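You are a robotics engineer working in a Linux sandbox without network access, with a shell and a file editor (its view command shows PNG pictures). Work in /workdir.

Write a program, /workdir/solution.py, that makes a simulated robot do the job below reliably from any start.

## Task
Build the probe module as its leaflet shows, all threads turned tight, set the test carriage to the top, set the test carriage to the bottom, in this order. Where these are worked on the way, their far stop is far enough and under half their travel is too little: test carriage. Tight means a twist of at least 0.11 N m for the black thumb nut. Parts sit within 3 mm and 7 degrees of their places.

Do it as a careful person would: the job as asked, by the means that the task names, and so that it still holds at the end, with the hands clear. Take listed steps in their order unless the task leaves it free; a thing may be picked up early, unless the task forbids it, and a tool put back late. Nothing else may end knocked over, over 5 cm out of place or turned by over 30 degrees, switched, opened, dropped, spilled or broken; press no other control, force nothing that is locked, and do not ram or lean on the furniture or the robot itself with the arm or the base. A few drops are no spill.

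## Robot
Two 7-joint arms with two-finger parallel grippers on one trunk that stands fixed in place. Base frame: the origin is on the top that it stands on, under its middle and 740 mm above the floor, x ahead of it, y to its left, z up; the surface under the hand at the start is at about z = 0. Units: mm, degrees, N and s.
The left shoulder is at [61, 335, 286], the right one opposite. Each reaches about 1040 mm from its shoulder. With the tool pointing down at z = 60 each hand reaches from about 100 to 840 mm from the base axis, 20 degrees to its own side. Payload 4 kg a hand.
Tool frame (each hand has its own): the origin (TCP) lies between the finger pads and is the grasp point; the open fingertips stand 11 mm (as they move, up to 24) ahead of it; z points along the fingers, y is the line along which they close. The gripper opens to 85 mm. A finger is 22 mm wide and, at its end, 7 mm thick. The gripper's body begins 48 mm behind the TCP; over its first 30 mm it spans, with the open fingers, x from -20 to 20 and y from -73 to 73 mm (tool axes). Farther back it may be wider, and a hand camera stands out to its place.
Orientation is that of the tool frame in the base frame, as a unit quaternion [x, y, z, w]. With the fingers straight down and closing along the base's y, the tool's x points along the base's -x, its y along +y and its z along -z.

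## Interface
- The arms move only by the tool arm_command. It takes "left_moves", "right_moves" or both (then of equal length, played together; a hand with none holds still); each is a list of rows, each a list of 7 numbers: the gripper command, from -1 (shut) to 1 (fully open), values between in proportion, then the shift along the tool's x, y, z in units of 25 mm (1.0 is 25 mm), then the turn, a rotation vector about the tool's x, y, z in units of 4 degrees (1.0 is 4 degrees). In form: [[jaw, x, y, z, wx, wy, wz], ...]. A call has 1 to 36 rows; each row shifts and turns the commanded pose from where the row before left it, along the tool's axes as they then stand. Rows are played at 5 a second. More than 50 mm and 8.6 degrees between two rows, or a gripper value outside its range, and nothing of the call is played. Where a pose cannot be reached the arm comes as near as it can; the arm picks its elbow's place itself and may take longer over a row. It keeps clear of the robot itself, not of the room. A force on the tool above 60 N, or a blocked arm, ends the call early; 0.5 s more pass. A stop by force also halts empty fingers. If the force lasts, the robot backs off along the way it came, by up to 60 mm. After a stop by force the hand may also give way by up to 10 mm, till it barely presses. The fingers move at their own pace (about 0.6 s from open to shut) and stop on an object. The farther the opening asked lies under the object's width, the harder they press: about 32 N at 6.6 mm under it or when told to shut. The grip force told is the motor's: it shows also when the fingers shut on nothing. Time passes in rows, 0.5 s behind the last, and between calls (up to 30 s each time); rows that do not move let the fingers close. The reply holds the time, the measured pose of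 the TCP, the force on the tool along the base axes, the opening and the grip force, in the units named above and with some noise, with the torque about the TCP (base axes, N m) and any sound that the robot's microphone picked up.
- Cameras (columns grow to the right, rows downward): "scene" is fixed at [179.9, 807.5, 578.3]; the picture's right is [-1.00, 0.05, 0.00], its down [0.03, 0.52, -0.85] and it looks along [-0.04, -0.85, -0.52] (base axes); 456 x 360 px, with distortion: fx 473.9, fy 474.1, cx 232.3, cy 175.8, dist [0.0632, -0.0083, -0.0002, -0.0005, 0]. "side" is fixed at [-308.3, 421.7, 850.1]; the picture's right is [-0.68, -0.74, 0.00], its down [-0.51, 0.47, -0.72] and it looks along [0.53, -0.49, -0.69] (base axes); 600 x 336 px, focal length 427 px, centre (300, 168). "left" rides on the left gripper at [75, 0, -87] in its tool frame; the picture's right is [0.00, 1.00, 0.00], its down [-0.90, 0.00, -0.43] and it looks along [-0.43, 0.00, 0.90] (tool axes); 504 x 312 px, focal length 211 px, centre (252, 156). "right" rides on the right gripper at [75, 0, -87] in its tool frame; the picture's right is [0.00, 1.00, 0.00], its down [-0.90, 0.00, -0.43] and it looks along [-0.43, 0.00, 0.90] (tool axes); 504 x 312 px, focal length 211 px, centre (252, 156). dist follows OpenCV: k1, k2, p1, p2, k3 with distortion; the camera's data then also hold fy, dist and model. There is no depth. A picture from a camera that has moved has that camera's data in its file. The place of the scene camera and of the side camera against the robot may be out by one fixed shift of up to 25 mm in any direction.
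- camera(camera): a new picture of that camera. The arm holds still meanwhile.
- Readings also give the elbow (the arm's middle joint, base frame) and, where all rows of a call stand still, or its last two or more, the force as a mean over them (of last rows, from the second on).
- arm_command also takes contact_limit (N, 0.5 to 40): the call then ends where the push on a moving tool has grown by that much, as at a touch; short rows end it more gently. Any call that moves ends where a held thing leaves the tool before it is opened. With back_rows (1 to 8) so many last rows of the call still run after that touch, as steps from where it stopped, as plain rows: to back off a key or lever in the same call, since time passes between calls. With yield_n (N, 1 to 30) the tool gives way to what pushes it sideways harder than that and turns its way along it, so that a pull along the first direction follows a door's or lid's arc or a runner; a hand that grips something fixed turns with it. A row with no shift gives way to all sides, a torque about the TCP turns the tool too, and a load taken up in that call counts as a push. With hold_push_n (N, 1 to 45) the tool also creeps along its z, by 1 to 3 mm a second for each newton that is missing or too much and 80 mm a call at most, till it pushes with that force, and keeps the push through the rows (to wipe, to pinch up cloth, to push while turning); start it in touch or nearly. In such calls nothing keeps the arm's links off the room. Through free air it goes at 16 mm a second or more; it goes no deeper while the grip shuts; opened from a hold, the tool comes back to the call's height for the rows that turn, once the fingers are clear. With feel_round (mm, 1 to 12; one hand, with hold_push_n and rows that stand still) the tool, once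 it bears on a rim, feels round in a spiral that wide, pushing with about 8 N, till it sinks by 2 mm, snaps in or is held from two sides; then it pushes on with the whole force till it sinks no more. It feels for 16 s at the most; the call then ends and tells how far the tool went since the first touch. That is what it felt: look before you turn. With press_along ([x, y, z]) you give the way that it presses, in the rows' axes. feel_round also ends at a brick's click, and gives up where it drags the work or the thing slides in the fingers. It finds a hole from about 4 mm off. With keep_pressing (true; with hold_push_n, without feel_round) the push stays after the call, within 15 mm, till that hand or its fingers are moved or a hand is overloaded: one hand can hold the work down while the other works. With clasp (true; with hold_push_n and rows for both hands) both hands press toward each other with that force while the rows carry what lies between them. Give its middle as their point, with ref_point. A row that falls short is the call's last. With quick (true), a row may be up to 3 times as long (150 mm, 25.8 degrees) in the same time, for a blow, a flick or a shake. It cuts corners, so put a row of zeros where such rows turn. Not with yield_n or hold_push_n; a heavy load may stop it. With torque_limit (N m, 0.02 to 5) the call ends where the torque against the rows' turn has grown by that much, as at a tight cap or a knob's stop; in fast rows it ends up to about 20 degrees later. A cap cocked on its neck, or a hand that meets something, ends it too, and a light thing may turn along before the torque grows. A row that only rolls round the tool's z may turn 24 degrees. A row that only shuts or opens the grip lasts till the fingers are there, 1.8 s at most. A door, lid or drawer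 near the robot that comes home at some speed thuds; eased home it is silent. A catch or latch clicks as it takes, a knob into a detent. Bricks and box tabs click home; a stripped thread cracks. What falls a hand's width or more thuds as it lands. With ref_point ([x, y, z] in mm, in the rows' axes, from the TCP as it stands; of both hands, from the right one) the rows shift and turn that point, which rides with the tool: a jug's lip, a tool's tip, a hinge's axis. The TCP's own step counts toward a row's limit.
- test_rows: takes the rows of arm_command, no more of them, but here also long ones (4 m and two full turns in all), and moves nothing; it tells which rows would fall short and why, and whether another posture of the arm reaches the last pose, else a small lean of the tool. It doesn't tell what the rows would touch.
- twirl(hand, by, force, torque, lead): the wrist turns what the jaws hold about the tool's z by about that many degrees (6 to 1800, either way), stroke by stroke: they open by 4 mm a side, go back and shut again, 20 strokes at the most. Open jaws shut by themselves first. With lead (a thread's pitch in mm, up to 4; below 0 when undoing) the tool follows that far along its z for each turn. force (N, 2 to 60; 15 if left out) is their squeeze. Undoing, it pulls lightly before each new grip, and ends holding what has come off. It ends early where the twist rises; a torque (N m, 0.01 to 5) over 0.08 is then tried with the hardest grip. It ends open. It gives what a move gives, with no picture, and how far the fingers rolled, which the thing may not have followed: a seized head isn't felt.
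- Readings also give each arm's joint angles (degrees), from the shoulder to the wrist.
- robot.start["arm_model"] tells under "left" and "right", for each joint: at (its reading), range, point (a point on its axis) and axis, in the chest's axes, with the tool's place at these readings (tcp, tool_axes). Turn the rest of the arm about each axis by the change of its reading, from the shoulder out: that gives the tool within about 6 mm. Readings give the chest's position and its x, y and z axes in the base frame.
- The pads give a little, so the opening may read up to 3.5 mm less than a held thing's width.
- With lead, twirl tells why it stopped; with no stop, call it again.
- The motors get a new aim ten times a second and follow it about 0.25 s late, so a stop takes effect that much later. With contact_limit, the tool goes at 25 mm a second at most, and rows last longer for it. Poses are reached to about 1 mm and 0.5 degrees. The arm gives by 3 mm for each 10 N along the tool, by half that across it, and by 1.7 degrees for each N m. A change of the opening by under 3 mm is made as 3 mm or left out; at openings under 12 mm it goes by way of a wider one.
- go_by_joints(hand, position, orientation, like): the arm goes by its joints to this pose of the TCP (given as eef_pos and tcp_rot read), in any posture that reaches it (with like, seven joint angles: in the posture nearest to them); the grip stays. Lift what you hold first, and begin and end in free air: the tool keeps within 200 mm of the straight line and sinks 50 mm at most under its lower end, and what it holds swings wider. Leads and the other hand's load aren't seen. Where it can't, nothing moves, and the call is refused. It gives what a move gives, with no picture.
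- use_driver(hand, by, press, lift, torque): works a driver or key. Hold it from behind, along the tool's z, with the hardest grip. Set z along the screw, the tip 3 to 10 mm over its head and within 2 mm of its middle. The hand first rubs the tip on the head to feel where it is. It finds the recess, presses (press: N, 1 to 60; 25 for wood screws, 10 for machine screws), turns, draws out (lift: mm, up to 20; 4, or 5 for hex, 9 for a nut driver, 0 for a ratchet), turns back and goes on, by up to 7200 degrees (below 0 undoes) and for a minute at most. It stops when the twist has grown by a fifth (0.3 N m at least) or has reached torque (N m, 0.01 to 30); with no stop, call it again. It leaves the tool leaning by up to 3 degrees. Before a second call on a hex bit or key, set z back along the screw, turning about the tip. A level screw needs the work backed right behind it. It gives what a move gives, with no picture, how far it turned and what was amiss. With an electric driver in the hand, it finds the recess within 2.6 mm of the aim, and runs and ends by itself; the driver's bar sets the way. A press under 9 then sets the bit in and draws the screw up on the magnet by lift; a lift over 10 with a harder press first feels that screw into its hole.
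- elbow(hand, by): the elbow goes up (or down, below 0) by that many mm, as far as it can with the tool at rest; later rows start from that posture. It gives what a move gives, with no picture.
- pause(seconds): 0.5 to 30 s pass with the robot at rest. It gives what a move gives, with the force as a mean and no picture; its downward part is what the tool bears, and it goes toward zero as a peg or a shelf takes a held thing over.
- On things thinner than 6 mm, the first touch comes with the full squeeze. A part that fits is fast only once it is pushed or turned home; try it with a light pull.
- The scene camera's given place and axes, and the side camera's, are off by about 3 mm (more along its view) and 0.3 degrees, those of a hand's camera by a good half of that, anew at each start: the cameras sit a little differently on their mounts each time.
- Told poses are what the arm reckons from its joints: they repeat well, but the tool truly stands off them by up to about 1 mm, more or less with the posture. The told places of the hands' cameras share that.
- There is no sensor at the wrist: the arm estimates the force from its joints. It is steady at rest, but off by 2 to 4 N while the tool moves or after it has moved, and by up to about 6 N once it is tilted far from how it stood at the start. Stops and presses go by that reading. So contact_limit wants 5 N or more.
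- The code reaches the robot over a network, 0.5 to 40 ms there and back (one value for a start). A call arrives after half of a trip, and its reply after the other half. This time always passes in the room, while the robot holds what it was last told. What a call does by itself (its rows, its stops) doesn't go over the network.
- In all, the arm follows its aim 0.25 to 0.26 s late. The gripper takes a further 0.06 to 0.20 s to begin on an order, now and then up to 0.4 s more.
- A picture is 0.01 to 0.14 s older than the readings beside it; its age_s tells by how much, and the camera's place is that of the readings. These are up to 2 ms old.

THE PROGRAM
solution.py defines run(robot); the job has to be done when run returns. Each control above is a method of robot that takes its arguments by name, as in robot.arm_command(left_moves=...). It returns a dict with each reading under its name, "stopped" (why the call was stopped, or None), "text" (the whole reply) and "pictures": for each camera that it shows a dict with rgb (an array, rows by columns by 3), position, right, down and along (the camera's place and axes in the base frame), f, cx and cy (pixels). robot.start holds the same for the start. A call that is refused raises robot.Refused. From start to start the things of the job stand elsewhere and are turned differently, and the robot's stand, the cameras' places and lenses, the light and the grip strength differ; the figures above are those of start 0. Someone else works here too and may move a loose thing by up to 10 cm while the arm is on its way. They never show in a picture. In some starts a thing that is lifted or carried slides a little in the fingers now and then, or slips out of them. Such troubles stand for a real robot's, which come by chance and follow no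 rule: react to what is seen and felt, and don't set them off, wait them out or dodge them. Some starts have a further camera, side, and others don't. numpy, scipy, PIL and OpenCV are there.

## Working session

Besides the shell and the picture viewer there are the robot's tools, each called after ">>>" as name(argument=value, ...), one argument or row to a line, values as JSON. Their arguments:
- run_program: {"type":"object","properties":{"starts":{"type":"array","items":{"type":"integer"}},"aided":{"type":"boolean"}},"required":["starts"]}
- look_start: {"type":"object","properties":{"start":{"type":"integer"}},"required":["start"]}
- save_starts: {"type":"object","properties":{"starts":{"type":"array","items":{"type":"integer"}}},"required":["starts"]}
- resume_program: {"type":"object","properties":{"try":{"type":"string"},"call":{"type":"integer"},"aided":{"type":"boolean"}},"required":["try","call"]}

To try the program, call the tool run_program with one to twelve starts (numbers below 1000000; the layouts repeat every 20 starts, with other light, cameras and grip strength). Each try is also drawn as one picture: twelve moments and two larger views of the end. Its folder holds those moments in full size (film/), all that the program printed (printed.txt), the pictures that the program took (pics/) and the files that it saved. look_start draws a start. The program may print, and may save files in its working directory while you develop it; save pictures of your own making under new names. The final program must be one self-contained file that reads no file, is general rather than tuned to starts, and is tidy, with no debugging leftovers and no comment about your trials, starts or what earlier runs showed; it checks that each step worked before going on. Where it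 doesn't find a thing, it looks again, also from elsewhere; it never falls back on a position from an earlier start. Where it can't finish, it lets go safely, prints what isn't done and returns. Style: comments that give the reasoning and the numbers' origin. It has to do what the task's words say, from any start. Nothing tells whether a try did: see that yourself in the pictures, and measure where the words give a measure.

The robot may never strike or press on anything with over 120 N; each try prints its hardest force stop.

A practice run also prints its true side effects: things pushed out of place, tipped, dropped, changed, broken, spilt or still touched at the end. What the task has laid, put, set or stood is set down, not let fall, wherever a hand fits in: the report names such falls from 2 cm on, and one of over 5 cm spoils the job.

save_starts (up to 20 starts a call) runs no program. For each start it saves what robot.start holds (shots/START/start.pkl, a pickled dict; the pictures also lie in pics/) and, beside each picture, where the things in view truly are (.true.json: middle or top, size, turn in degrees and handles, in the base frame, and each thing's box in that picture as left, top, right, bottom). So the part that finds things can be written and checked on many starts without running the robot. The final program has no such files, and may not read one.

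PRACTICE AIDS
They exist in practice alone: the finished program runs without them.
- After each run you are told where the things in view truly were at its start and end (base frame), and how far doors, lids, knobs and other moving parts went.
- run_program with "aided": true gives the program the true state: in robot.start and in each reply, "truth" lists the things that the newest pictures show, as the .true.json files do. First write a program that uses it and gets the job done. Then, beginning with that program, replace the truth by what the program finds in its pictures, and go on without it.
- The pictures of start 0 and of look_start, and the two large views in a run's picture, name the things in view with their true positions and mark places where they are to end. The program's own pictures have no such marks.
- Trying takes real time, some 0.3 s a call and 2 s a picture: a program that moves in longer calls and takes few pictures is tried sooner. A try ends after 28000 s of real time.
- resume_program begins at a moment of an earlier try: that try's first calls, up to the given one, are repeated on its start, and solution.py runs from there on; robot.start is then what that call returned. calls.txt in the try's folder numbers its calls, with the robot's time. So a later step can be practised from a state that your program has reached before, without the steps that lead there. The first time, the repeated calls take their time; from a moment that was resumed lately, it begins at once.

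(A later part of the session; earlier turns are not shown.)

```bash
cd /workdir; cat tmp/lg.sh; cat tmp/lib.py; ls runs/024_start0 | head -40; W=260 tmp/lg.sh 024 0 | tail -90
```

```text
#!/bin/bash
# lg.sh run start [from] [to] : compact log
grep -v "     seen" /workdir/runs/$(printf %03d $1)_start$2/log.txt | sed -e 's/stopped in row \([0-9]*\) ([a-z]* hand): the force on the tool changed.*/TOUCH \1/' -e 's/; the commanded pose.*//' -e 's/, None)/)/g' -e 's/array(\(\[[^]]*\]\))/\1/g' -e 's/\.0\([],]\)/\1/g' -e 's/  */ /g' -e 's/\[ /[/g' -e 's/^\[\([0-9]*\)\.[0-9] [0-9]* /\1/' | cut -c1-${W:-200}
import sys,json,glob,pickle,time,os
for _m in ('head','geom','chain','models','see','find'):
    if os.path.exists(f'/workdir/dev/{_m}.py'): exec(compile(open(f'/workdir/dev/{_m}.py').read(),_m+'.py','exec'))
def note(*a): pass
np.set_printoptions(precision=2,suppress=True,linewidth=170)
_a=np.radians(25.5)
NOM=Pose([75,0,-87.3],np.array([[0,1,0],[-np.cos(_a),0,-np.sin(_a)],[-np.sin(_a),0,np.cos(_a)]]).T)
def pic(f):
    c=json.load(open(f[:-4]+'.json')); c['rgb']=cv2.imread(f)[...,::-1]; return c
def told(c): return Pose(c['position'],Rotation.from_matrix(np.array([c['right'],c['down'],c['along']]).T).as_matrix())
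_mounts={}
def view(f,opening=85):
    d=os.path.dirname(f); arm='left' if 'left' in f else 'right'
    if (d,arm) not in _mounts: _mounts[d,arm]=camera_mount([pic(f'{d}/000_{arm}.png' if os.path.exists(f'{d}/000_{arm}.png') else '/workdir/shots/%s/pics/000_%s.png'%(d.split('start')[-1].split('/')[0],arm))],NOM)
    c=pic(f); tool=told(c)@NOM.inverse; v=View(c,tool@_mounts[d,arm],[Thing(gripper(opening),tool)]); v.name=f; return v
def overlay(v,things,s=2,crop=None,size=None,occl=True):
    E=[v.outline(t,[o for o in things if o is not t] if occl else []) for t in things]
    if crop is None: M=np.array([[s,0,s/2-.5],[0,s,s/2-.5]],float); sz=(504*s,312*s)
    else:
        c=v.project(crop.middle); h=np.abs(v.project(crop.pose@crop.shape.skin)-c).max()+8; s=size/2/h; M=np.array([[s,0,size/2-s*c[0]],[0,s,size/2-s*c[1]]]); sz=(size,size)
    im=cv2.warpAffine((255*(v.rgb[...,::-1]/255.)**.75).astype(np.uint8),M,sz,flags=cv2.INTER_CUBIC)
    for e in E:
        if not len(e.points): continue
        a=v.agreement(e,np.zeros((1,3)))[0]
        for p,w in zip(e.pixels,a): cv2.circle(im,tuple((M[:,:2]@p+M[:,2]).round().astype(int).tolist()),1,(0,220,0) if w>.4 else (0,0,255),-1)
    return im
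def sheet(ims,cols,out='/workdir/tmp/a.png'):
    ims=list(ims)
    while len(ims)%cols: ims.append(0*ims[0])
    cv2.imwrite(out,np.vstack([np.hstack(ims[i:i+cols]) for i in range(0,len(ims),cols)]))
from t15 import truth
NAMES={'brass guide bush':BUSH,'red probe plunger':PLUNGER,'blue coil spring':SPRING,'green sensor board':BOARD,'small square motor':MOTOR,'spacer tube':TUBE,'white module cover':COVER,'yellow encoder wheel':WHEEL,'black thumb nut':NUT}
def world(n):
    T=truth(n); get=lambda k:[t for t in T if t['name']==k]
    c=get('test carriage')[0]['centre']; S=Pose([round((c[0]-69.7)/5)*5,c[1]+2,0]); l=get('probe module leaflet')[0]
    W=dict(S=S,leaflet=Pose([*l['centre'][:2],0],turn(UP,l['yaw']+90.))@Pose([-96.5,0,0]),parts=[])
    for k,K in NAMES.items():
        for t in get(k):
            p=Part(K,Pose([*t['centre'][:2],max(0,t['foot_top_z'][0]) if t.get('tilt',0)<5 and 'foot_top_z' in t else 0],turn(UP,t['yaw']+(90. if K in(COVER,BOARD) else 0.)))); p.t=t; W['parts'].append(p)
    W['holder']=[p for p in W['parts'] if p.kind is BOARD][0].pose
    W['fixed']=[Thing(CARRIAGE,S),Thing(COLUMN,S),Thing(MAST,Pose()),Thing(LEAFLET,W['leaflet']),Thing(HOLDER.shape,W['holder'])]+[Thing(ARM_FOOT,Pose([61,y,286])) for y in(335,-335)]
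    return W
def survey(n):
    d=glob.glob(f'/workdir/runs/01[89]_start{n}/pics')[0]
    return [view(f) for f in sorted(glob.glob(d+'/*t.png'))]
def shots(run):
    """call number -> picture file"""
    d=glob.glob(f'/workdir/runs/{run:03d}_*')[0] if isinstance(run,int) else f'/workdir/runs/{run}'
    calls=[int(l.split()[0]) for l in open(d+'/calls.txt') if l.split()[-1]=='camera']
    P=[f for f in sorted(glob.glob(d+'/pics/*t.png'),key=lambda f:int(os.path.basename(f).split('_')[0])) if not os.path.basename(f).startswith('000')]
    return dict(zip(calls[-len(P):],P))
calls.txt
check.pkl
film
film.png
hand.pkl
log.txt
pics
printed.txt
solution.py
state_0.pkl
state_117.pkl
state_150.pkl
state_180.pkl
state_218.pkl
state_250.pkl
state_277.pkl
state_306.pkl
state_34.pkl
state_62.pkl
state_90.pkl
690#327] PLAN sensor board [375.8 225.3 18.7] 0 -157 0.43 right yaw -157 lean 0 open 50 cost 8.1 tipped None [60. 52. -0. 51. 0. 76. -37.] [([295, 57, 75], 8, 90.0)]
707#331] INSPECT [375. 225. 0.] right -150 0 0.3
712#335] INSPECT [260. 56. 0.] left 90 40 8.8
733#341] INSPECT [340. 55. 0.] left 90 40 3.3
738#344] PLAN sensor board [265.2 220.1 1.9] 90 -72 0.19 none [([295, 57, 75], 8, 90.0)]
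738#344] INSPECT [265. 220. 2.] left 90 20 2.5
745#347] INSPECT [265. 168. 0.] left 120 0 1.1
750#350] INSPECT [260. 56. 0.] left 90 40 4.9
757#353] INSPECT [340. 55. 0.] left 90 40 3.6
761#356] PLAN sensor board [266.1 225. 1.9] 90 17 0.2 none [([295, 57, 75], 8, 90.0)]
761#356] INSPECT [266. 225. 2.] left 180 20 2.4
771#361] INSPECT [297. 225. 0.] left 150 0 0.6
776#364] INSPECT [260. 56. 0.] left 90 40 5.1
784#368] INSPECT [340. 55. 0.] left 90 40 2.7
789#371] INSPECT [310. 180. 0.] left 120 0 1.8
796#375] PLAN sensor board [355.7 353.3 1.1] 92 -160 0.19 none [([295, 57, 75], 8, 90.0)]
796#375] INSPECT [356. 353. 1.] left 150 0 1.1
803#378] PLAN sensor board [331.9 508.1 2.8] 87 91 0.44 none [([295, 57, 75], 8, 90.0)]
803#378] INSPECT [332. 508. 3.] left 180 0 0.8
808#381] PLAN sensor board [383.8 231.2 18.1] 0 18 0.29 none [([295, 57, 75], 8, 90.0)]
808#381] INSPECT [384. 231. 18.] left 120 0 1.3
820#384] TROUBLE the sensor board could not be taken
820#384] PLAN sensor board [281.1 647. 2.3] 89 0 0.23 none [([295, 57, 75], 8, 90.0)]
820#384] INSPECT [281. 647. 2.] left 180 0 2.0
826#387] PLAN sensor board [217.5 420.4 2.2] 89 -106 0.18 none [([295, 57, 75], 8, 90.0)]
826#387] INSPECT [218. 420. 2.] left 150 20 2.8
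832#390] PLAN sensor board [474.9 377.4 1.3] 92 0 0.18 none [([295, 57, 75], 8, 90.0)]
832#390] INSPECT [475. 377. 1.] left 120 20 6.5
838#393] PLAN sensor board [322.5 520.7 0.7] 94 174 0.24 none [([295, 57, 75], 8, 90.0)]
838#393] INSPECT [322. 521. 1.] left 180 0 1.3
845#396] PLAN sensor board [280.3 593.7 1.6] 91 1 0.23 none [([295, 57, 75], 8, 90.0)]
845#396] INSPECT [280. 594. 2.] left -150 0 0.8
850#399] PLAN sensor board [338.1 485.1 2.1] 89 92 0.4 none [([295, 57, 75], 8, 90.0)]
850#399] INSPECT [338. 485. 2.] left -150 0 0.5
855#402] PLAN sensor board [346.4 641.3 3.2] 87 -88 0.26 none [([295, 57, 75], 8, 90.0)]
855#402] INSPECT [346. 641. 3.] left -150 0 0.7
860#405] PLAN sensor board [333.5 484.9 3.6] 85 92 0.37 none [([295, 57, 75], 8, 90.0)]
860#405] INSPECT [333. 485. 4.] left 180 0 1.3
865#408] PLAN sensor board [209.4 734. 2.3] 89 -178 0.24 none [([295, 57, 75], 8, 90.0)]
865#408] INSPECT [209. 734. 2.] left -120 0 1.1
871#411] PLAN sensor board [239.5 582.4 1.6] 91 -179 0.54 none [([295, 57, 75], 8, 90.0)]
871#411] INSPECT [239. 582. 2.] left -120 0 0.8
876#414] PLAN sensor board [341.1 484.6 1.7] 90 87 0.42 none [([295, 57, 75], 8, 90.0)]
876#414] INSPECT [341. 485. 2.] left -150 0 1.6
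881#417] PLAN sensor board [180.1 869. 1.7] 90 95 0.3 none [([295, 57, 75], 8, 90.0)]
881#417] INSPECT [180. 869. 2.] left -60 0 1.3
889#420] PLAN sensor board [238.7 649.9 3. ] 87 -179 0.19 none [([295, 57, 75], 8, 90.0)]
889#420] INSPECT [239. 650. 3.] left -120 0 1.3
895#423] PLAN sensor board [342.9 490.1 2.4] 88 -91 0.34 none [([295, 57, 75], 8, 90.0)]
895#423] INSPECT [343. 490. 2.] left -150 0 0.8
901#426] PLAN sensor board [238.3 606. 2.7] 88 -91 0.23 none [([295, 57, 75], 8, 90.0)]
901#426] INSPECT [238. 606. 3.] left -150 0 1.1
907#429] PLAN sensor board [354.4 613. 1. ] 92 0 0.55 none [([295, 57, 75], 8, 90.0)]
907#429] INSPECT [354. 613. 1.] left -150 0 0.7
911#432] TROUBLE the sensor board could not be taken
911#432] PLAN sensor board [332.1 482.6 1.4] 91 90 0.44 none [([295, 57, 75], 8, 90.0)]
911#432] INSPECT [332. 483. 1.] left 180 0 0.6
916#435] PLAN sensor board [231.4 605.5 2.1] 89 90 0.32 none [([295, 57, 75], 8, 90.0)]
916#435] INSPECT [231. 605. 2.] left 180 20 1.7
922#438] PLAN sensor board [213.4 417.4 1.6] 91 96 0.21 none [([295, 57, 75], 8, 90.0)]
922#438] INSPECT [213. 417. 2.] left -150 20 2.2
927#441] PLAN sensor board [299.3 489.3 2.6] 88 89 0.34 none [([295, 57, 75], 8, 90.0)]
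927#441] INSPECT [299. 489. 3.] left -120 20 1.4
932#444] PLAN sensor board [474.9 377.4 1.3] 92 0 0.18 none [([295, 57, 75], 8, 90.0)]
932#444] INSPECT [475. 377. 1.] left 120 20 6.1
939#447] PLAN sensor board [322.5 517.5 1.3] 92 -88 0.22 none [([295, 57, 75], 8, 90.0)]
939#447] INSPECT [322. 517. 1.] left 150 0 1.4
946#450] PLAN sensor board [282.1 646.6 3.6] 85 -89 0.35 none [([295, 57, 75], 8, 90.0)]
946#450] INSPECT [282. 647. 4.] left 150 0 1.2
951#453] PLAN sensor board [339.5 538.9 1.6] 91 -90 0.41 none [([295, 57, 75], 8, 90.0)]
951#453] INSPECT [340. 539. 2.] left 90 0 1.1
957#456] PLAN sensor board [285.1 645.2 4.3] 83 91 0.31 none [([295, 57, 75], 8, 90.0)]
957#456] INSPECT [285. 645. 4.] left 90 0 0.5
962#459] PLAN sensor board [341.5 539.8 0.8] 93 -91 0.61 none [([295, 57, 75], 8, 90.0)]
962#459] INSPECT [341. 540. 1.] left 60 0 0.8
967#462] PLAN sensor board [241.7 658.6 0.7] 93 -1 0.19 none [([295, 57, 75], 8, 90.0)]
967#462] INSPECT [242. 659. 1.] left 90 0 1.1
972#465] PLAN sensor board [528.9 272. 1.9] 90 0 0.18 none [([295, 57, 75], 8, 90.0)]
972#465] INSPECT [529. 272. 2.] left 60 0 2.0
980#469] INSPECT [540. 290. 0.] left 60 0 0.5
985#472] PLAN sensor board [483.3 457.2 30.3] 90 11 0.2 none [([295, 57, 75], 8, 90.0)]
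985#472] INSPECT [483. 457. 30.] left 90 0 20.1
991#476] PLAN sensor board [326.5 510.2 3.4] 85 179 0.38 none [([295, 57, 75], 8, 90.0)]
991#476] INSPECT [326. 510. 3.] left 120 0 1.2
996#479] PLAN sensor board [348.2 629.2 3.6] 86 90 0.34 none [([295, 57, 75], 8, 90.0)]
996#479] INSPECT [348. 629. 4.] left 120 0 0.6
1001#482] PLAN sensor board [489.5 657.5 27.4] 94 -11 0.22 none [([295, 57, 75], 8, 90.0)]
1001#482] INSPECT [490. 657. 27.] left 120 0 17.6
1006#485] TROUBLE the sensor board could not be taken
1011#486] END 9
```

```bash
cd /workdir; W=260 tmp/lg.sh 024 10 | awk '/STEP 3/,0' | head -150
```

```text
grep: /workdir/runs/020_start10/log.txt: No such file or directory
```

```bash
cd /workdir; W=240 tmp/lg.sh 24 0 | awk '/STEP 3/,0' | head -90
```

```text
539#306] STEP 3
539#306] PLAN thumb nut [299.6 -55.8 7. ] 0 0 0.85 left yaw 30 lean 0 open 33 cost 5.7 tipped None [58. 30. 0. 99. -0. 52. 92.] [([300, -56, 7], 0, -7.0)]
556#309] PLAN thumb nut [299.1 -56.8 7. ] 0 0 0.86 left yaw 30 lean 0 open 33 cost 5.5 tipped None [58. 30. 0. 99. -0. 52. 92.] [([300, -56, 7], 0, -7.0)]
572#311] near 0.81 [] [0.76] [299.1 -56.8 7. ] 0.0 -0.0 [([300, -56, 7], 0, -7.0)]
577#314] shut 19.5 31.5 [0.1 -0. -0.1] [-0.7 -0.5 0. ]
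577#315] in hand 0.48 [-0.2 0. -0. ] -0.0 0.48 [1.5 0.1 -2. ] 0.6 0.54 w 19.5 true [([-0.96, -0.16, -0.32], 0)]
577#315] grip [-0.2 0. -0. ]
581#318] in hand 0.36 [-0. 0.1 -0. ] 0.0 0.35 [-6.5 -0.1 7.1] -2.9 0.52 w 19.5 true [([-1.42, 0.19, -0.1 ], 0)]
581#318] PLACE thumb nut yaw 97 cost 11.0 [20. 20. -42. 116. 18. 50. 10.]
590#322] in hand 0.43 [-0.6 0.1 0. ] 0.0 0.47 [-6.1 -0.1 6.7] -3.5 0.65 w 19.5 true [([-1.05, -0.05, -0.72], 0)]
591#324] in hand 0.34 [-0.7 0. 0. ] 0.0 0.33 [-6.1 -0.1 5.8] -5.1 0.56 w 19.5 true [([-0.36, 0.31, 0.1 ], 0)]
591#324] stand [1.2 -0.1 1.3] [295.8 54.6 0.3] -0.09 0.63
593#326] > arm_command TOUCH 10
595#326] insert [-0.4 -0.3 8.7] [0.9 0.4 0.4]
598#327] nudge [-0.9 0.1 -0.5] [-2.7 0.7 6.5]
599#328] press [-0.9 0.1 -0.5] [-2.9 0.3 4.8]
601#330] ease [0. 0. 0.] [-2.9 0.3 4.8] [-0.5 -0.6 1.5]
602#332] > twirl fingers rolled: 120.0 | strokes: 2
610#332] twirl [-0.2 0.4 -0.3] -23 29.7 [-0.1 0.3 0. ]
613#335] > twirl fingers rolled: 120.0 | strokes: 2
621#335] twirl [-0.3 0.4 -0.2] -23 29.7 [0.4 1. -1.3]
624#338] > twirl fingers rolled: 120.0 | strokes: 2
632#338] twirl [-0.3 -0.3 -0.3] -23 29.7 [0.4 -1. 0. ]
635#341] > twirl fingers rolled: 120.0 | strokes: 2
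643#341] twirl [0. 0. -0.4] -23 29.7 [-1.3 0.8 0.5]
646#344] > twirl fingers rolled: 120.0 | strokes: 2
654#344] twirl [-1. 0.4 -0.4] -23 29.7 [-0.2 -2.1 -0.4]
657#347] > twirl fingers rolled: 120.0 | strokes: 2
665#347] twirl [-0.3 0.8 0.9] -23 29.7 [0. -0.8 -1.4]
668#350] > twirl fingers rolled: 120.0 | strokes: 2
676#350] twirl [-0.7 0.4 1.1] -23 29.7 [-1.3 -0.3 -0.8]
679#353] > twirl fingers rolled: 120.0 | strokes: 2
687#353] twirl [0.1 0.9 2. ] -23 29.7 [-2.1 -1. -0.7]
690#356] > twirl fingers rolled: 120.0 | strokes: 2
698#356] twirl [0. 0.3 2.9] -23 29.7 [-0.6 -0.8 -1. ]
701#359] > twirl fingers rolled: 120.0 | strokes: 2
709#359] twirl [0.2 0.1 2.7] -23 29.7 [-0.2 -0.6 -2. ]
713#362] > twirl fingers rolled: 120.0 | strokes: 2
721#362] twirl [-0.4 1.4 2.5] -22 29.7 [-1. 0.8 -0.3]
725#365] > twirl fingers rolled: 120.0 | strokes: 2
733#365] twirl [-0.5 0.4 2.1] -23 29.7 [-0.6 -2.1 -0.1]
736#368] > twirl fingers rolled: 120.0 | strokes: 2
744#368] twirl [-0.3 0.3 2.4] -22 29.7 [-0.5 0.7 -2.4]
747#371] > twirl fingers rolled: 120.0 | strokes: 2
755#371] twirl [-0.2 0.1 2.5] -23 29.7 [1.9 0. -1.1]
758#374] > twirl fingers rolled: 120.0 | strokes: 2
766#374] twirl [-0.2 0.9 2.8] -23 29.7 [-1.8 0.4 -1.3]
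770#377] > twirl fingers rolled: 120.0 | strokes: 2
778#377] twirl [-0.6 1.1 2.7] -23 29.7 [-0.9 -0.7 0.1]
781#380] > twirl fingers rolled: 120.0 | strokes: 2
789#380] twirl [-0.5 1.2 2.2] -22 29.7 [-2.2 -1.4 -1.8]
792#383] > twirl fingers rolled: 0.0 | strokes: 0 | stopped: the grip shut on nothing
794#383] twirl [-0.5 -0.2 7.4] 97 0.0 [0.3 -1.5 -2.1]
796#386] > twirl fingers rolled: 0.0 | strokes: 0 | stopped: the jaws are shut, and hold nothing
798#386] twirl [0.5 0. 7.4] 97 0.0 [-1.3 0.3 -2.7]
800#389] > twirl fingers rolled: 0.0 | strokes: 0 | stopped: the jaws are shut, and hold nothing
803#389] twirl [0. -0.1 7.6] 98 0.0 [-1.3 0.4 -2.7]
805#392] > twirl fingers rolled: 0.0 | strokes: 0 | stopped: the jaws are shut, and hold nothing
807#392] twirl [0. -0.1 7.6] 97 0.0 [-1.6 -0.1 -0.4]
809#395] > twirl fingers rolled: 0.0 | strokes: 0 | stopped: the jaws are shut, and hold nothing
812#395] twirl [0. -0.1 7.6] 98 0.0 [-1.2 0.2 -0.2]
814#398] > twirl fingers rolled: 0.0 | strokes: 0 | stopped: the jaws are shut, and hold nothing
816#398] twirl [0. -0.1 7.6] 97 0.0 [-1.1 -1.1 -0.9]
818#401] > twirl fingers rolled: 0.0 | strokes: 0 | stopped: the jaws are shut, and hold nothing
820#401] twirl [0.2 -0.1 7.4] 98 0.0 [-1.5 -0.9 0. ]
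823#404] > twirl fingers rolled: 0.0 | strokes: 0 | stopped: the jaws are shut, and hold nothing
825#404] twirl [0.2 0.4 7.2] 97 0.0 [-1.5 0.9 0.5]
827#407] > twirl fingers rolled: 0.0 | strokes: 0 | stopped: the jaws are shut, and hold nothing
829#407] twirl [-0.2 0.1 7.6] 98 0.0 [-1.5 -0.1 -1.5]
831#410] > twirl fingers rolled: 0.0 | strokes: 0 | stopped: the jaws are shut, and hold nothing
834#410] twirl [-0.2 0. 7.6] 97 0.0 [1.1 0.1 -0.8]
836#412] TROUBLE the thumb nut does not come tight
838#413] PLAN thumb nut [354.6 86.4 7. ] 0 0 0.69 none [([355, 86, 7], 0, 80.0)]
838#413] INSPECT [355. 86. 7.] left -150 40 5.1
838#414] > go_by_joints stops so far: 1, the hardest at 66 N | stopped (left hand): the force on the tool passed its limit at 66 N (the readings are from after the stop)
870#414] TROUBLE the left arm was stopped: stopped (left hand): the force on the tool passed its limit at 66 N (the readings are from after the stop)
870#415] > arm_command stops so far: 1, the hardest at 66 N
872#416] > go_by_joints stops so far: 1, the hardest at 66 N
875#417] > go_by_joints stops so far: 1, the hardest at 66 N
878#417] END 3
```

```bash
cd /workdir; W=240 tmp/lg.sh 24 10 | awk '/STEP 3/,0' | head -150
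```

```text
559#322] STEP 3
559#322] PLAN thumb nut [285.3 -242.1 7. ] 0 0 0.94 left yaw -15 lean 0 open 33 cost 6.5 tipped None [68. 49. -0. 60. 0. 71. 127.] [([285, -243, 7], 0, -43.0)]
569#325] PLAN thumb nut [284.9 -242.3 7. ] 0 0 0.89 left yaw -15 lean 0 open 33 cost 6.3 tipped None [68. 49. -0. 60. 0. 71. 127.] [([285, -243, 7], 0, -43.0)]
577#327] near 0.86 [] [0.84] [284.7 -242.4 7. ] 0.0 0.0 [([285, -243, 7], 0, -43.0)]
582#330] shut 20.0 38.8 [0.1 0.4 -0.1] [0.5 0.2 1.4]
582#331] in hand 0.45 [0.2 -0.1 -0. ] -0.0 0.47 [-4.1 -0.1 5.1] 0.7 0.42 w 20.0 true [([-0.27, -0.61, 0.2 ], 0)]
582#331] grip [0.2 -0. 0. ]
586#334] in hand 0.38 [-1.1 -0. 0. ] 0.0 0.34 [-5.2 -0. 6.2] 0.0 0.48 w 20.0 true [([0.03, -0.3 , -0.8 ], 0)]
586#334] PLACE thumb nut yaw 105 cost 12.8 [19. 23. -37. 110. 17. 52. 10.]
596#337] in hand 0.48 [-0.6 0.1 0. ] 0.0 0.5 [-4.6 -0. 5. ] -1.7 0.58 w 20.0 true [([0.01, -0.49, -0.53], 0)]
597#339] in hand 0.44 [-0.2 0. 0. ] 0.0 0.45 [-3.9 -0. 4.3] -0.9 0.45 w 20.0 true [([-0.57, -0.46, -0.71], 0)]
597#339] stand [-0.3 -0.6 0.8] [345.2 54.9 0. ] 0.06 0.58
602#341] insert [-0.2 0.2 -0.4] [0. 1.9 4.1]
603#342] press [-0.2 0.2 -0.4] [-0.2 2.3 5.5]
605#344] ease [0. 0. 0.1] [-0.2 2.3 5.5] [0.5 1.1 0.8]
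606#346] > twirl fingers rolled: 120.0 | strokes: 2
614#346] twirl [-0.2 0.2 -0.2] -15 29.7 [0.9 0.5 1.7]
617#349] > twirl fingers rolled: 120.0 | strokes: 2
625#349] twirl [-0.1 0. -0.6] -15 29.7 [-0.1 1.1 0.9]
629#352] > twirl fingers rolled: 120.0 | strokes: 2
637#352] twirl [-0.3 0.8 -2.2] -15 29.7 [-0.3 0.5 0.9]
642#355] > twirl fingers rolled: 120.0 | strokes: 2
650#355] twirl [0.2 0.4 -2.5] -15 29.7 [-0.1 1.1 0.6]
652#358] > twirl fingers rolled: 120.0 | strokes: 2
660#358] twirl [-0.2 0. -2. ] -15 29.7 [-0.7 0.6 0.3]
663#361] > twirl fingers rolled: 120.0 | strokes: 2
671#361] twirl [0.4 0. -1.9] -15 29.7 [0.5 1. 0.5]
674#364] > twirl fingers rolled: 120.0 | strokes: 2
682#364] twirl [-0.4 -0.4 -1.8] -15 29.7 [0.9 2.2 1.7]
686#367] > twirl fingers rolled: 120.0 | strokes: 2
694#367] twirl [0.1 0.4 -2. ] -15 29.7 [0.4 1.7 1. ]
697#370] > twirl fingers rolled: 120.0 | strokes: 2
704#370] twirl [-0.2 0.2 -2.5] -15 29.7 [-0.7 0.7 0.6]
707#373] > twirl fingers rolled: 120.0 | strokes: 2
715#373] twirl [-0.2 0.1 -2.8] -15 29.7 [-0.2 0.6 1.3]
718#376] > twirl fingers rolled: 120.0 | strokes: 2
726#376] twirl [0.5 0. -3.1] -15 29.7 [-0.5 1.5 1.6]
729#379] > twirl fingers rolled: 120.0 | strokes: 2
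737#379] twirl [-0.1 0.2 -3. ] -15 29.7 [1. 0.4 0.9]
741#382] > twirl fingers rolled: 120.0 | strokes: 2
749#382] twirl [0.4 -0.1 -2.9] -15 29.7 [-0.7 0.4 0.9]
753#385] > twirl fingers rolled: 120.0 | strokes: 2
761#385] twirl [-0.1 0.3 -2.9] -15 29.7 [0.4 1.3 2.2]
764#388] > twirl fingers rolled: 120.0 | strokes: 2
772#388] twirl [0.7 0. -2.6] -15 29.7 [-0.4 2.1 1. ]
775#391] > twirl fingers rolled: 120.0 | strokes: 2
783#391] twirl [0. 0.2 -3. ] -15 29.7 [-0.2 1.9 1.5]
786#394] > twirl fingers rolled: 120.0 | strokes: 2
794#394] twirl [0.6 -0.1 -3.3] -15 29.7 [-0.2 1.5 0.9]
797#397] > twirl fingers rolled: 120.0 | strokes: 2
805#397] twirl [-0.4 0.3 -3.8] -15 29.7 [0.1 0.8 1.2]
808#400] > twirl fingers rolled: 37.0 | strokes: 2 | stopped: the twist at the wrist rose to the torque asked for
821#400] twirl [-0.1 0.7 -3.8] 98 29.7 [-1.2 0.9 0.9]
823#403] > twirl fingers rolled: 2.0 | strokes: 2 | stopped: the twist at the wrist rose to the torque asked for
834#403] twirl [0.2 -0.3 -4. ] 95 30.4 [1.4 0.9 0.5]
841#407] last stroke 99 19.6
850#413] CHECK thumb nut [-0.7 0. -0.5] 0.89 0.87 else [0.7 0. 17. ] 0.25 [-0.1 0.6 -0. ] left 30 [394.2 54.9 122.8] [([394, 55, 123], 0, 28.0)]
850#413] STEP 2
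850#413] PLAN thumb nut [466.1 -61.6 7. ] 0 0 0.79 left yaw 0 lean 0 open 33 cost 3.9 tipped None [44. 42. -0. 74. 0. 64. 136.] [([465, -62, 7], 0, -174.0)]
860#417] PLAN thumb nut [465.4 -61.2 7. ] 0 0 0.87 left yaw 0 lean 0 open 33 cost 3.5 tipped None [44. 42. -0. 74. 0. 64. 136.] [([465, -62, 7], 0, -174.0)]
867#419] near 0.83 [] [0.79] [465.1 -61.4 7. ] 0.0 0.0 [([465, -62, 7], 0, -174.0)]
872#422] shut 19.6 38.6 [-0.1 0.4 -0.2] [-0.6 1.1 1.4]
872#423] in hand 0.45 [0.2 0. -0. ] 0.0 0.47 [-3.3 -0. 4.4] 1.8 0.47 w 19.6 true [([-0.14, -0.13, 0.12], 0)]
872#423] grip [0.1 0. -0. ]
875#426] in hand 0.38 [0.1 -0.1 0. ] 0.0 0.39 [2.8 -0.1 -2.8] 3.4 0.45 w 19.6 true [([-0.36, -0.48, 0.17], 0)]
875#426] PLACE thumb nut yaw 135 cost 5.7 [5. 35. -54. 101. 32. 61. -26.]
888#430] in hand 0.44 [-0.8 0. 0. ] 0.0 0.49 [-3.7 -0. 4.3] -0.2 0.53 w 19.6 true [([-0.6 , -0.16, -0.22], 0)]
889#432] in hand 0.3 [-0.8 0. 0. ] 0.0 0.39 [-3.7 0. 4.4] 0.7 0.44 w 19.6 true [([-0.98, 0.36, -0.08], 0)]
889#432] stand [0.2 0.7 -0.7] [345.4 55.5 -0.6] 0.01 0.6
890#434] > arm_command TOUCH 15
893#434] insert [0.4 -0.8 0.8] [-0.6 -0.1 1.6]
895#435] press [0.4 -0.8 0.8] [-1. 0.8 4.3]
896#437] ease [0. 0. 0.] [-1. 0.8 4.3] [-0.5 0.7 1.4]
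898#439] > twirl fingers rolled: 180.0 | strokes: 2
907#439] twirl [-1.2 0.9 -0.2] -45 29.7 [1.1 1.5 2. ]
911#442] > twirl fingers rolled: 180.0 | strokes: 2
920#442] twirl [-1.1 1.1 -0.7] -45 30.4 [0.4 1.2 2.1]
925#445] > twirl fingers rolled: 180.0 | strokes: 2
934#445] twirl [-1.1 0.7 -1.3] -45 29.7 [0.1 1.3 1.7]
938#448] > twirl fingers rolled: 180.0 | strokes: 2
947#448] twirl [-0.6 1.6 -0.3] -45 29.7 [0.5 1.1 0.6]
951#451] > twirl fingers rolled: 180.0 | strokes: 2
960#451] twirl [-1.6 1.3 -1.6] -45 29.7 [0.8 1.7 1.6]
964#454] > twirl fingers rolled: 180.0 | strokes: 2
973#454] twirl [-0.7 1. -1.8] -45 29.7 [0.1 1.2 2.6]
977#457] > twirl fingers rolled: 180.0 | strokes: 2
987#457] twirl [-1. 1.1 -2. ] -45 29.7 [0. 1.7 1.2]
990#460] > twirl fingers rolled: 180.0 | strokes: 2
1000#460] twirl [-1.7 1.4 -2.5] -45 29.7 [-0.1 0.3 1.3]
1004#463] > twirl fingers rolled: 180.0 | strokes: 2
1013#463] twirl [-1.1 1.2 -1.9] -45 29.2 [0. 0.4 0.8]
1017#466] > twirl fingers rolled: 180.0 | strokes: 2
1026#466] twirl [-1.5 1.5 -3.1] -45 29.7 [0.7 1.1 1.9]
1030#469] > twirl fingers rolled: 180.0 | strokes: 2
1039#469] twirl [-1.2 1.2 -3.1] -45 29.2 [0.2 1.6 1.5]
1043#472] > twirl fingers rolled: 180.0 | strokes: 2
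1052#472] twirl [-1.3 1.1 -3.5] -45 29.2 [0.9 2.2 1.2]
1056#475] > twirl fingers rolled: 22.0 | strokes: 2 | stopped: the twist at the wrist rose to the torque asked for
1068#475] twirl [-0.7 0.3 -3.5] 97 29.2 [0.6 1.3 1.2]
1070#478] > twirl fingers rolled: 1.0 | strokes: 2 | stopped: the twist at the wrist rose to the torque asked for
1081#478] twirl [-0.5 0.2 -3.7] 128 30.4 [0. 1.6 0.5]
1084#482] > arm_command stopped in row 3 (left hand): the torque grew by the amount asked
1085#482] last stroke 11 19.1
1094#488] CHECK thumb nut [-0.7 0. 0. ] 0.84 0.83 else [-0.7 0. 3. ] 0.37 [0.1 -0. 0.2] left 90 [296.4 55.5 122.1] [([296, 55, 123], 0, -70.0)]
1094#488] STEP 1
1094#488] CARRIAGE (150, 0) left 90 10 [84. -67.7 66.2] 32 3.3 [48. 40. 0. 75. 7. 73. 39.]
1099#493] stand [-0.7 -0.2 0.5] [344.7 55.3 -0.2] 0.11 0.71
1104#496] shut 16.1 [0.2 0. 0.3] [0.1 0.9 1.6]
1104#497] > arm_command TOUCH 36
1113#498] moved 149.7 True [0.9 -1.8 -6.3] 16.1
1113#499] truth [([415, 53, 213], None, None, 150.0)]
1121#501] > arm_command TOUCH 5
1124#502] moved 0.1 True [1. 0.6 -3.7] 16.1
1124#503] truth [([415, 53, 63], None, None, 0.4)]
1129#509] stand [0. -0.3 -0. ] [344.8 55. 0.1] 0.25 0.68
1129#509] truth [([415, 53, 63], None, None, 0.4)]
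1139#512] END 0
```

```bash
cd /workdir; nproc; free -g; cat /sys/fs/cgroup/cpu.max 2>/dev/null; ps aux --sort=-%cpu | head -8; grep -E "STEP|END" runs/024_start10/log.txt; ls runs/024_start10/pics | wc -l; ls -l --time-style=full-iso runs/024_start10/state_* runs/024_start0/state_* | awk '{print $7,$9}' | sort | head -40; head -30 runs/024_start10/calls.txt
```

```text
2
               total        used        free      shared  buff/cache   available
Mem:               3           0           3           0           0           3
Swap:              0           0           0
USER       PID %CPU %MEM    VSZ   RSS TTY      STAT START   TIME COMMAND
root         1  0.3  0.3  66008 13624 ?        S<Ll 03:05   1:10 /process_api --firecracker-init --addr 0.0.0.0:2024 --max-ws-buffer-size 32768 --block-local-connections --log-vsock-port 5002 --control-vsock-port 5001 --listen-vsock-port 2024 --tcp-readiness-only --auth-required
root      3907  0.2  0.0      0     0 ?        I    05:01   0:35 [kdamond.0]
root        51  0.1  0.0      0     0 ?        S    03:05   0:22 [kswapd0]
root      4916  0.0  0.0      0     0 ?        I    08:26   0:00 [kworker/1:0-cgroup_pidlist_destroy]
root      4783  0.0  0.0      0     0 ?        I    07:53   0:00 [kworker/1:2-cgroup_pidlist_destroy]
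root      4474  0.0  0.0      0     0 ?        I    05:58   0:01 [kworker/0:1-virtio_vsock]
[   0.0    0 #0] STEP 13
[  85.1   37 #35] STEP 12
[ 172.6   62 #65] STEP 11
[ 216.2   69 #93] STEP 10
[ 257.1   75 #122] STEP 9
[ 312.5   85 #160] STEP 8
[ 358.9   89 #189] STEP 7
[ 423.3   97 #231] STEP 6
[ 469.2  103 #260] STEP 5
[ 512.6  107 #290] STEP 4
[ 559.3  111 #322] STEP 3
[ 850.1  129 #413] STEP 2
[1094.4  144 #488] STEP 1
[1139.0  146 #512] END 0
204
07:56:21.589104780 runs/024_start0/state_0.pkl
07:56:21.597821200 runs/024_start10/state_0.pkl
07:57:50.505824950 runs/024_start10/state_35.pkl
07:57:52.153977067 runs/024_start0/state_34.pkl
07:58:37.517826933 runs/024_start0/state_62.pkl
07:59:02.029827966 runs/024_start10/state_65.pkl
07:59:12.133828393 runs/024_start0/state_90.pkl
07:59:36.969829440 runs/024_start10/state_93.pkl
07:59:45.465555714 runs/024_start0/state_117.pkl
08:00:14.525831024 runs/024_start10/state_122.pkl
08:00:45.849832345 runs/024_start0/state_150.pkl
08:00:59.201832909 runs/024_start10/state_160.pkl
08:01:22.745063483 runs/024_start0/state_180.pkl
08:01:33.925834373 runs/024_start10/state_189.pkl
08:02:11.713776629 runs/024_start0/state_218.pkl
08:02:47.021837456 runs/024_start10/state_231.pkl
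08:03:07.797838333 runs/024_start0/state_250.pkl
08:03:28.717989246 runs/024_start10/state_260.pkl
08:03:46.001839944 runs/024_start0/state_277.pkl
08:04:12.485841061 runs/024_start10/state_290.pkl
08:04:36.817792065 runs/024_start0/state_306.pkl
08:05:05.581843301 runs/024_start10/state_322.pkl
08:15:15.525869027 runs/024_start10/state_413.pkl
08:24:07.485891464 runs/024_start10/state_488.pkl
1 0.3 s camera
2 0.3 s camera
3 1.3 s arm_command
4 3.5 s go_by_joints
5 17.3 s go_by_joints
6 18.2 s arm_command
7 18.2 s camera
8 20.3 s go_by_joints
9 21.2 s arm_command
10 21.2 s camera
11 23.5 s go_by_joints
12 24.5 s arm_command
13 24.5 s camera
14 26.3 s go_by_joints
15 27.2 s arm_command
16 27.3 s camera
17 42.7 s go_by_joints
18 43.6 s arm_command
19 43.6 s camera
20 46.1 s go_by_joints
21 59.0 s go_by_joints
22 59.9 s arm_command
23 59.9 s camera
24 61.9 s go_by_joints
25 62.8 s arm_command
26 62.8 s camera
27 65.0 s go_by_joints
28 65.9 s arm_command
29 65.9 s camera
30 67.8 s go_by_joints
```

```bash
cd /workdir; grep -v "     seen" runs/024_start10/log.txt | cut -c1-210 | sed -n 1,100p
```

```text
[   0.0    0 #0] STEP 13
[  85.1    7 #35] big [(0.58, [346.0, 55.0, 0.0], 0.2), (0.1, [568.0, 166.0, 0.0], -127.2), (0.04, [588.0, 462.0, 0.0], -21.5)]
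[  85.1    8 #35] big [(0.76, [536.0, -222.0, 0.0], 0.8), (0.58, [538.0, -334.0, 0.0], 1.0), (0.46, [539.0, -435.0, 0.0], 0.9)]
[  85.1   10 #35] big [(0.78, [536.0, -223.0, 0.0], -0.0), (-0.0, [536.0, -259.0, 0.0], 0.8), (0.49, [512.0, 572.0, 0.0], -2.1)]
[  85.1   11 #35] big [(0.78, [536.0, -223.0, 0.0], -0.0), (-0.0, [536.0, -259.0, 0.0], 0.8), (0.14, [672.0, 520.0, 0.0], -49.4)]
[  85.1   37 #35] STEP 12
[  85.1   45 #35] PLAN guide bush [462.6 151.4  10. ] 0 0 0.82 right yaw -30 lean 0 open 36 cost 9.8 tipped None [ 50.  51.  -0.  55.   0.  74. 100.] [([462.0, 151.0, 10.0], 0, -166.0, None)]
[ 123.1   61 #40] PLAN guide bush [461.9 151.3  10. ] 0 0 0.88 right yaw -30 lean 0 open 29 cost 14.4 tipped None [ 50.  51.  -0.  56.   0.  74. 100.] [([462.0, 151.0, 10.0], 0, -166.0, None)]
[ 140.4   61 #42]   near 0.87 [0.08 0.12 0.83 0.09 0.23] [0.86] [461.8 151.4  10. ] 0.0 -0.0 [([462.0, 151.0, 10.0], 0, -166.0, None)]
[ 145.8   61 #45]   shut 21.2 38.7 [-0.3 -0.3 -0.1] [ 1.1 -1.1 -1.5]
[ 145.8   61 #46]   in hand 0.6 [-0.2  0.1  0. ] 0.0 0.59 [0.1 0.  0.2] 1.9 0.61 w 21.2 true [(array([-0.2 , -0.16, -0.14]), 0)]
[ 145.8   61 #46]   grip [-0.2  0.1  0. ]
[ 149.3   61 #49]   in hand 0.58 [ 0.6 -0.1 -0. ] -0.0 0.65 [-0.6 -0.1  0.8] -2.4 0.68 w 21.2 true [(array([-0.08, -0.45, -0.44]), 0)]
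[ 149.3   62 #49] PLACE guide bush yaw 0 cost 9.1 [ 50.  32.   0.  86.  -0.  62. 130.]
[ 153.9   62 #53]   in hand 0.51 [-0.2  0.   0. ] 0.0 0.53 [-0.1 -0.   0.3] 1.3 0.55 w 21.2 true [(array([ 0.7 , -0.37, -0.2 ]), 0)]
[ 155.1   62 #55]   in hand 0.56 [ 0.3 -0.1 -0. ] -0.0 0.58 [-0.3 -0.1  0.1] -1.7 0.58 w 21.2 true [(array([ 0.29,  0.32, -0.5 ]), 0)]
[ 155.1   62 #55]   stand [-0.4  0.3  0. ] [345.4  55.3   0. ] 0.08 0.74
[ 162.7   62 #57]   insert [ 0.3  0.3 -0.1] [-0.3 -1.2  4.9]
[ 164.2   62 #58]   press [ 0.3  0.3 -0.1] [-2.2 -4.  14.9]
[ 165.8   62 #60]   ease [-0.1  0.   0. ] [-2.2 -4.  14.9] [ 0.4 -0.9  1. ]
[ 172.6   62 #65] CHECK guide bush [0. 0. 0.] 0.94 0.91 else [0.  0.  6.5] 0.33 [-0.6 -0.2 -0.3] right 30 [321.   55.3  55. ] [([321.0, 55.0, 55.0], 0, -135.0, None)]
[ 172.6   62 #65] STEP 11
[ 172.6   64 #65] PLAN plunger [214.4 276.4  28. ] 0 0 0.55 right yaw 0 lean 0 open 32 cost 3.7 tipped None [ 76.  49.  -0.  54.   0.  77. 104.] [([214.0, 277.0, 28.0], 0, -95.0, None)]
[ 180.0   67 #69] PLAN plunger [214.1 277.3  28. ] 0 0 0.68 right yaw 0 lean 0 open 32 cost 2.3 tipped None [ 76.  49.  -0.  53.   0.  77. 104.] [([214.0, 277.0, 28.0], 0, -95.0, None)]
[ 184.5   68 #71]   near 0.62 [0.08 0.12 0.22 0.14] [0.57] [214.1 277.2  28. ] 0.0 0.0 [([214.0, 277.0, 28.0], 0, -95.0, None)]
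[ 189.5   68 #74]   shut 17.9 38.6 [-0.4 -0.2  0.4] [-0.8 -1.1 -0.3]
[ 189.5   68 #75]   in hand 0.32 [0.2 0.  0. ] 0.0 0.33 [-1.   0.1  3.3] 1.1 0.34 w 17.9 true [(array([ 0.07, -0.05,  0.19]), 0)]
[ 189.5   68 #75]   grip [ 0.2  0.  -0. ]
[ 193.1   68 #78]   in hand 0.51 [-0.1 -0.1  0. ] -0.0 0.5 [-2.2 -0.1  3.3] -0.3 0.52 w 17.9 true [(array([0.5 , 0.19, 0.  ]), 0)]
[ 193.1   68 #78] PLACE plunger yaw 0 cost 4.5 [ 50.  31.   0.  84.  -0.  65. 130.]
[ 196.6   68 #81]   in hand 0.34 [-0.  -0.3  0. ] -0.0 0.37 [-2.3 -0.2  3. ] -0.7 0.39 w 17.9 true [(array([-0.02, -0.26,  0.65]), 0)]
[ 197.8   68 #83]   in hand 0.34 [-0.  -0.2  0. ] -0.0 0.34 [-2.6 -0.2  4.2] 0.0 0.37 w 17.9 true [(array([ 0.12,  0.05, -0.18]), 0)]
[ 197.8   69 #83]   stand [-0.1  0.  -0.3] [345.3  55.4  -0.3] 0.12 0.71
[ 206.1   69 #85]   insert [ 0.4 -0.1  0.9] [-2.6 -1.9  5.6]
[ 207.6   69 #86]   press [0.4 0.  0.9] [-2.6 -1.8  5.7]
[ 209.2   69 #88]   ease [ 0.  -0.1  0. ] [-2.6 -1.8  5.7] [-1.2 -0.3 -0.2]
[ 216.2   69 #93] CHECK plunger [ 0.   0.  -0.5] 0.7 0.7 else [-0.7  0.  23.5] 0.35 [-0.5 -0.  -0.1] right 30 [321.1  55.3  58.4] [([321.0, 55.0, 59.0], 0, -95.0, None)]
[ 216.2   69 #93] STEP 10
[ 216.2   71 #93] PLAN spring [201.9  77.2  17. ] 0 0 0.6 right yaw 0 lean 0 open 26 cost 1.9 tipped None [ 71.  26.   0. 103.  -0.  51. 109.] [([201.0, 78.0, 17.0], 0, 51.0, None)]
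[ 223.0   73 #97] PLAN spring [201.6  78.5  17. ] 0 0 0.8 right yaw 0 lean 0 open 26 cost 0.6 tipped None [ 71.  27.   0. 103.  -0.  51. 109.] [([201.0, 78.0, 17.0], 0, 51.0, None)]
[ 226.6   73 #99]   near 0.81 [0.15 0.19 0.14] [0.82] [201.6  78.4  17. ] 0.0 -0.0 [([201.0, 78.0, 17.0], 0, 51.0, None)]
[ 231.6   73 #102]   shut 12.0 38.9 [ 0.5  0.1 -0.3] [ 0.6 -0.4 -0.4]
[ 231.6   73 #103]   in hand 0.48 [ 0.1 -0.  -0. ] 0.0 0.49 [-0.6  0.   1.3] 0.8 0.52 w 12.0 true [(array([ 0.69, -0.25, -0.1 ]), 0)]
[ 231.6   73 #103]   grip [ 0.1 -0.  -0. ]
[ 235.1   73 #106]   in hand 0.49 [-0.2 -0.1  0. ] 0.0 0.47 [-1.7  0.   2.8] 1.7 0.52 w 12.0 true [(array([ 0.43, -0.16,  0.3 ]), 0)]
[ 235.1   74 #106] PLACE spring yaw 0 cost 1.1 [ 50.  32.   0.  86.   0.  61. 130.]
[ 239.3   74 #110]   in hand 0.44 [-0.1  0.   0. ] -0.0 0.46 [-1.1  0.1  1.7] 1.0 0.5 w 12.0 true [(array([ 0.77, -0.59,  0.26]), 0)]
[ 240.5   74 #112]   in hand 0.31 [-0.   0.1  0. ] -0.0 0.31 [-2.3 -0.   3.8] -1.0 0.37 w 12.0 true [(array([ 0.68, -0.26,  0.19]), 0)]
[ 240.5   74 #112]   stand [ 0.1  0.1 -0.3] [345.4  55.4  -0.6] 0.08 0.74
[ 241.6   74 #114]    > arm_command stopped in row 24 (right hand): the force on the tool changed by as much as was asked; the commanded pose now lies on the row's line, as far along as the tool got
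[ 247.1   74 #114]   insert [ 0.1 -0.1  0.8] [-0.2 -1.4 -0.4]
[ 248.6   74 #115]   press [0.3 0.2 0.8] [-1.2 -2.7  4.7]
[ 250.2   74 #117]   ease [0. 0. 0.] [-1.2 -2.7  4.7] [ 0.7 -0.9 -1.8]
[ 257.1   75 #122] CHECK spring [0. 0. 0.] 0.61 0.61 else [-0.7  0.  14.5] 0.35 [-0.1 -0.3  0.1] right 30 [321.   55.4  91.4] [([321.0, 55.0, 92.0], 0, 50.0, None)]
[ 257.1   75 #122] STEP 9
[ 257.1   76 #122] PLAN sensor board [395.9 180.   20. ] 0 -3 0.55 right yaw -3 lean 0 open 50 cost 4.0 tipped None [ 56.  48.  -0.  60.   0.  72. 120.] [([396.0, 179.0, 20.0], 0, -98.0, None)]
[ 264.3   77 #126] INSPECT [397. 179.  20.] right -30 0 1.0
[ 269.0   79 #129] INSPECT [398. 178.  20.] right -30 0 1.0
[ 272.8   82 #132] PLAN sensor board [398.  178.3  20. ] 0 -7 0.45 right yaw -7 lean 0 open 50 cost 3.0 tipped None [ 56.  48.  -0.  60.   0.  72. 117.] [([396.0, 179.0, 20.0], 0, -98.0, None)]
[ 278.6   84 #135] PLAN sensor board [396.6 179.   20. ] 0 -5 0.44 right yaw -5 lean 0 open 50 cost 2.3 tipped None [ 56.  48.  -0.  60.   0.  72. 118.] [([396.0, 179.0, 20.0], 0, -98.0, None)]
[ 282.2   84 #137]   near 0.51 [ 0.   -0.04  0.  ] [0.7] [395.6 179.1  20. ] 0.0 -8.3 [([396.0, 179.0, 20.0], 0, -98.0, None)]
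[ 287.3   84 #140]   shut 36.1 38.7 [-0.1  0.   0.1] [-0.9 -0.4 -2.4]
[ 287.3   84 #141]   in hand 0.35 [-1.7  0.   0. ] -0.0 0.4 [-2.4  0.   0.3] -0.6 0.42 w 36.1 true [(array([-0.38,  0.01, -0.11]), 0)]
[ 287.3   84 #141]   grip [-0.1 -0.   0. ]
[ 291.2   85 #144]   in hand 0.61 [-0.7  0.   0. ] 0.0 0.67 [-2.1  0.1  2.5] -0.2 0.65 w 36.1 true [(array([-0.53, -0.44,  0.01]), 0)]
[ 291.2   85 #144] PLACE sensor board yaw 0 cost 0.7 [ 50.  32.   0.  86.  -0.  62. 130.]
[ 295.0   85 #148]   in hand 0.45 [-0.4  0.1  0. ] -0.0 0.5 [-1.5  0.   1.6] 0.3 0.49 w 36.1 true [(array([-0.6 , -0.16, -0.49]), 0)]
[ 296.0   85 #150]   in hand 0.42 [-0.6 -0.   0. ] -0.0 0.47 [-1.6  0.   1.5] 0.1 0.48 w 36.1 true [(array([-0.52,  0.12,  0.3 ]), 0)]
[ 296.0   85 #150]   stand [-0.1 -0.3  0.4] [345.3  55.1  -0.1] -0.01 0.73
[ 303.2   85 #152]   insert [ 0.   0.3 -0.1] [-0.3 -0.6  0.7]
[ 304.7   85 #153]   press [ 0.1  0.4 -0.2] [-2.9 -4.1 14.4]
[ 306.2   85 #155]   ease [-0.1  0.   0.1] [-2.9 -4.1 14.4] [-0.1 -0.4 -1.4]
[ 312.5   85 #160] CHECK sensor board [-0.7  0.  -1.5] 0.62 0.5 else [0.7 0.  8. ] 0.18 [ 0.3  0.1 -0.1] right 0 [342.   55.1  74.9] [([341.0, 55.0, 75.0], 4, -90.0, None)]
[ 312.5   85 #160] STEP 8
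[ 312.5   86 #160] PLAN motor [ 319.  -117.2   21. ] 0 60 0.59 right yaw -120 lean 0 open 41 cost 2.8 tipped None [ 39.  16.   0. 120.  -0.  44.  21.] [([319.0, -117.0, 21.0], 0, -122.0, None)]
[ 320.9   88 #164] PLAN motor [ 319.8 -118.2   21. ] 0 59 0.66 right yaw -121 lean 0 open 41 cost 1.3 tipped None [ 39.  16.   0. 120.  -0.  44.  21.] [([319.0, -117.0, 21.0], 0, -122.0, None)]
[ 323.8   88 #166]   near 0.6 [0.08 0.14 0.07] [0.56] [ 320.2 -118.2   21. ] 0.0 59.7 [([319.0, -117.0, 21.0], 0, -122.0, None)]
[ 328.7   88 #169]   shut 28.1 38.5 [ 0.2 -0.1 -0.4] [-1.6 -0.4  0.5]
[ 328.7   88 #170]   in hand 0.53 [0.3 0.  0. ] -0.0 0.55 [-0.8 -0.   1.8] -0.3 0.54 w 28.1 true [(array([ 0.92, -0.69,  0.24]), 0)]
[ 328.7   88 #170]   grip [0.3 0.  0. ]
[ 332.3   88 #173]   in hand 0.7 [ 0. -0. -0.] 0.0 0.7 [-0.4  0.   0.9] -0.7 0.75 w 28.1 true [(array([-0.14, -0.33,  0.55]), 0)]
[ 332.3   88 #173] PLACE motor yaw 0 cost 3.0 [ 56.  28.   0.  94.  -0.  58. 124.]
[ 339.4   88 #176]   in hand 0.71 [-0.1 -0.  -0. ] 0.0 0.7 [ 0.1 -0.  -0.3] 0.1 0.7 w 28.1 true [(array([ 0.02,  0.16, -0.09]), 0)]
[ 340.5   88 #178]   in hand 0.61 [-0.1 -0.  -0. ] 0.0 0.61 [ 0.4 -0.  -0.6] 0.2 0.61 w 28.1 true [(array([ 0.61, -0.26, -0.1 ]), 0)]
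[ 340.5   88 #178]   stand [ 0.2  0.1 -0. ] [345.4  55.2  -0.1] -0.08 0.72
[ 347.7   88 #180]   insert [0.1 0.2 0.7] [-2.4 -2.2  2.6]
[ 349.2   88 #181]   press [0.1 0.3 0.7] [-4.  -4.3 10.4]
[ 350.7   88 #183]   ease [0. 0. 0.] [-4.  -4.3 10.4] [-1.7 -1.3 -1. ]
[ 358.9   89 #189] CHECK motor [0.  0.  0.5] 0.6 0.57 else [0. 0. 3.] 0.46 [-0.   0.4  0. ] right -30 [366.4  55.2  75.9] [([366.0, 55.0, 76.0], 0, 0.0, None)]
[ 358.9   89 #189] STEP 7
[ 358.9   92 #189] PLAN encoder wheel [304.7 118.7   5.7] 0 0 0.85 right yaw -75 lean 0 open 35 cost 4.1 tipped None [61. 36. -0. 87.  0. 57. 44.] [([304.0, 118.0, 6.0], 0, -125.0, None)]
[ 366.5   94 #192] PLAN encoder wheel [304.8 118.6   5.7] 0 0 0.9 right yaw -75 lean 0 open 35 cost 3.4 tipped None [61. 36. -0. 87.  0. 57. 44.] [([304.0, 118.0, 6.0], 0, -125.0, None)]
[ 370.3   95 #194]   near 0.88 [0.12 0.24] [0.86] [304.8 118.7   5.7] 0.0 -0.0 [([304.0, 118.0, 6.0], 0, -125.0, None)]
[ 375.6   95 #197]   shut 20.5 39.1 [-0.3 -0.   0.5] [ 1.3 -0.4 -2. ]
[ 375.6   95 #198]   in hand 0.48 [ 0.9 -0.   0. ] -0.0 0.58 [-1.7 -0.   2.7] -3.1 0.62 w 20.5 true [(array([-0.36, -1.45,  0.64]), 0)]
[ 375.6   95 #198]   grip [ 0.9 -0.   0. ]
[ 379.1   95 #201]   in hand 0.53 [-0.6 -0.   0. ] -0.0 0.48 [-2.7  0.   3.5] 0.7 0.51 w 20.5 true [(array([-0.64, -0.88,  0.49]), 0)]
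[ 379.1   95 #201] PLACE encoder wheel yaw 0 cost 3.2 [ 56.  28.   0.  95.  -0.  56. 124.]
[ 386.2   96 #205]   in hand 0.49 [-0.3 -0.   0. ] 0.0 0.49 [-1.9  0.   2.9] 2.2 0.6 w 20.5 true [(array([-0.9 , -0.11,  0.31]), 0)]
[ 387.4   96 #207]   in hand 0.42 [-0.8  0.   0. ] -0.0 0.59 [-1.6  0.   1. ] -2.1 0.54 w 20.5 true [(array([-1.06, -0.19,  0.54]), 0)]
```

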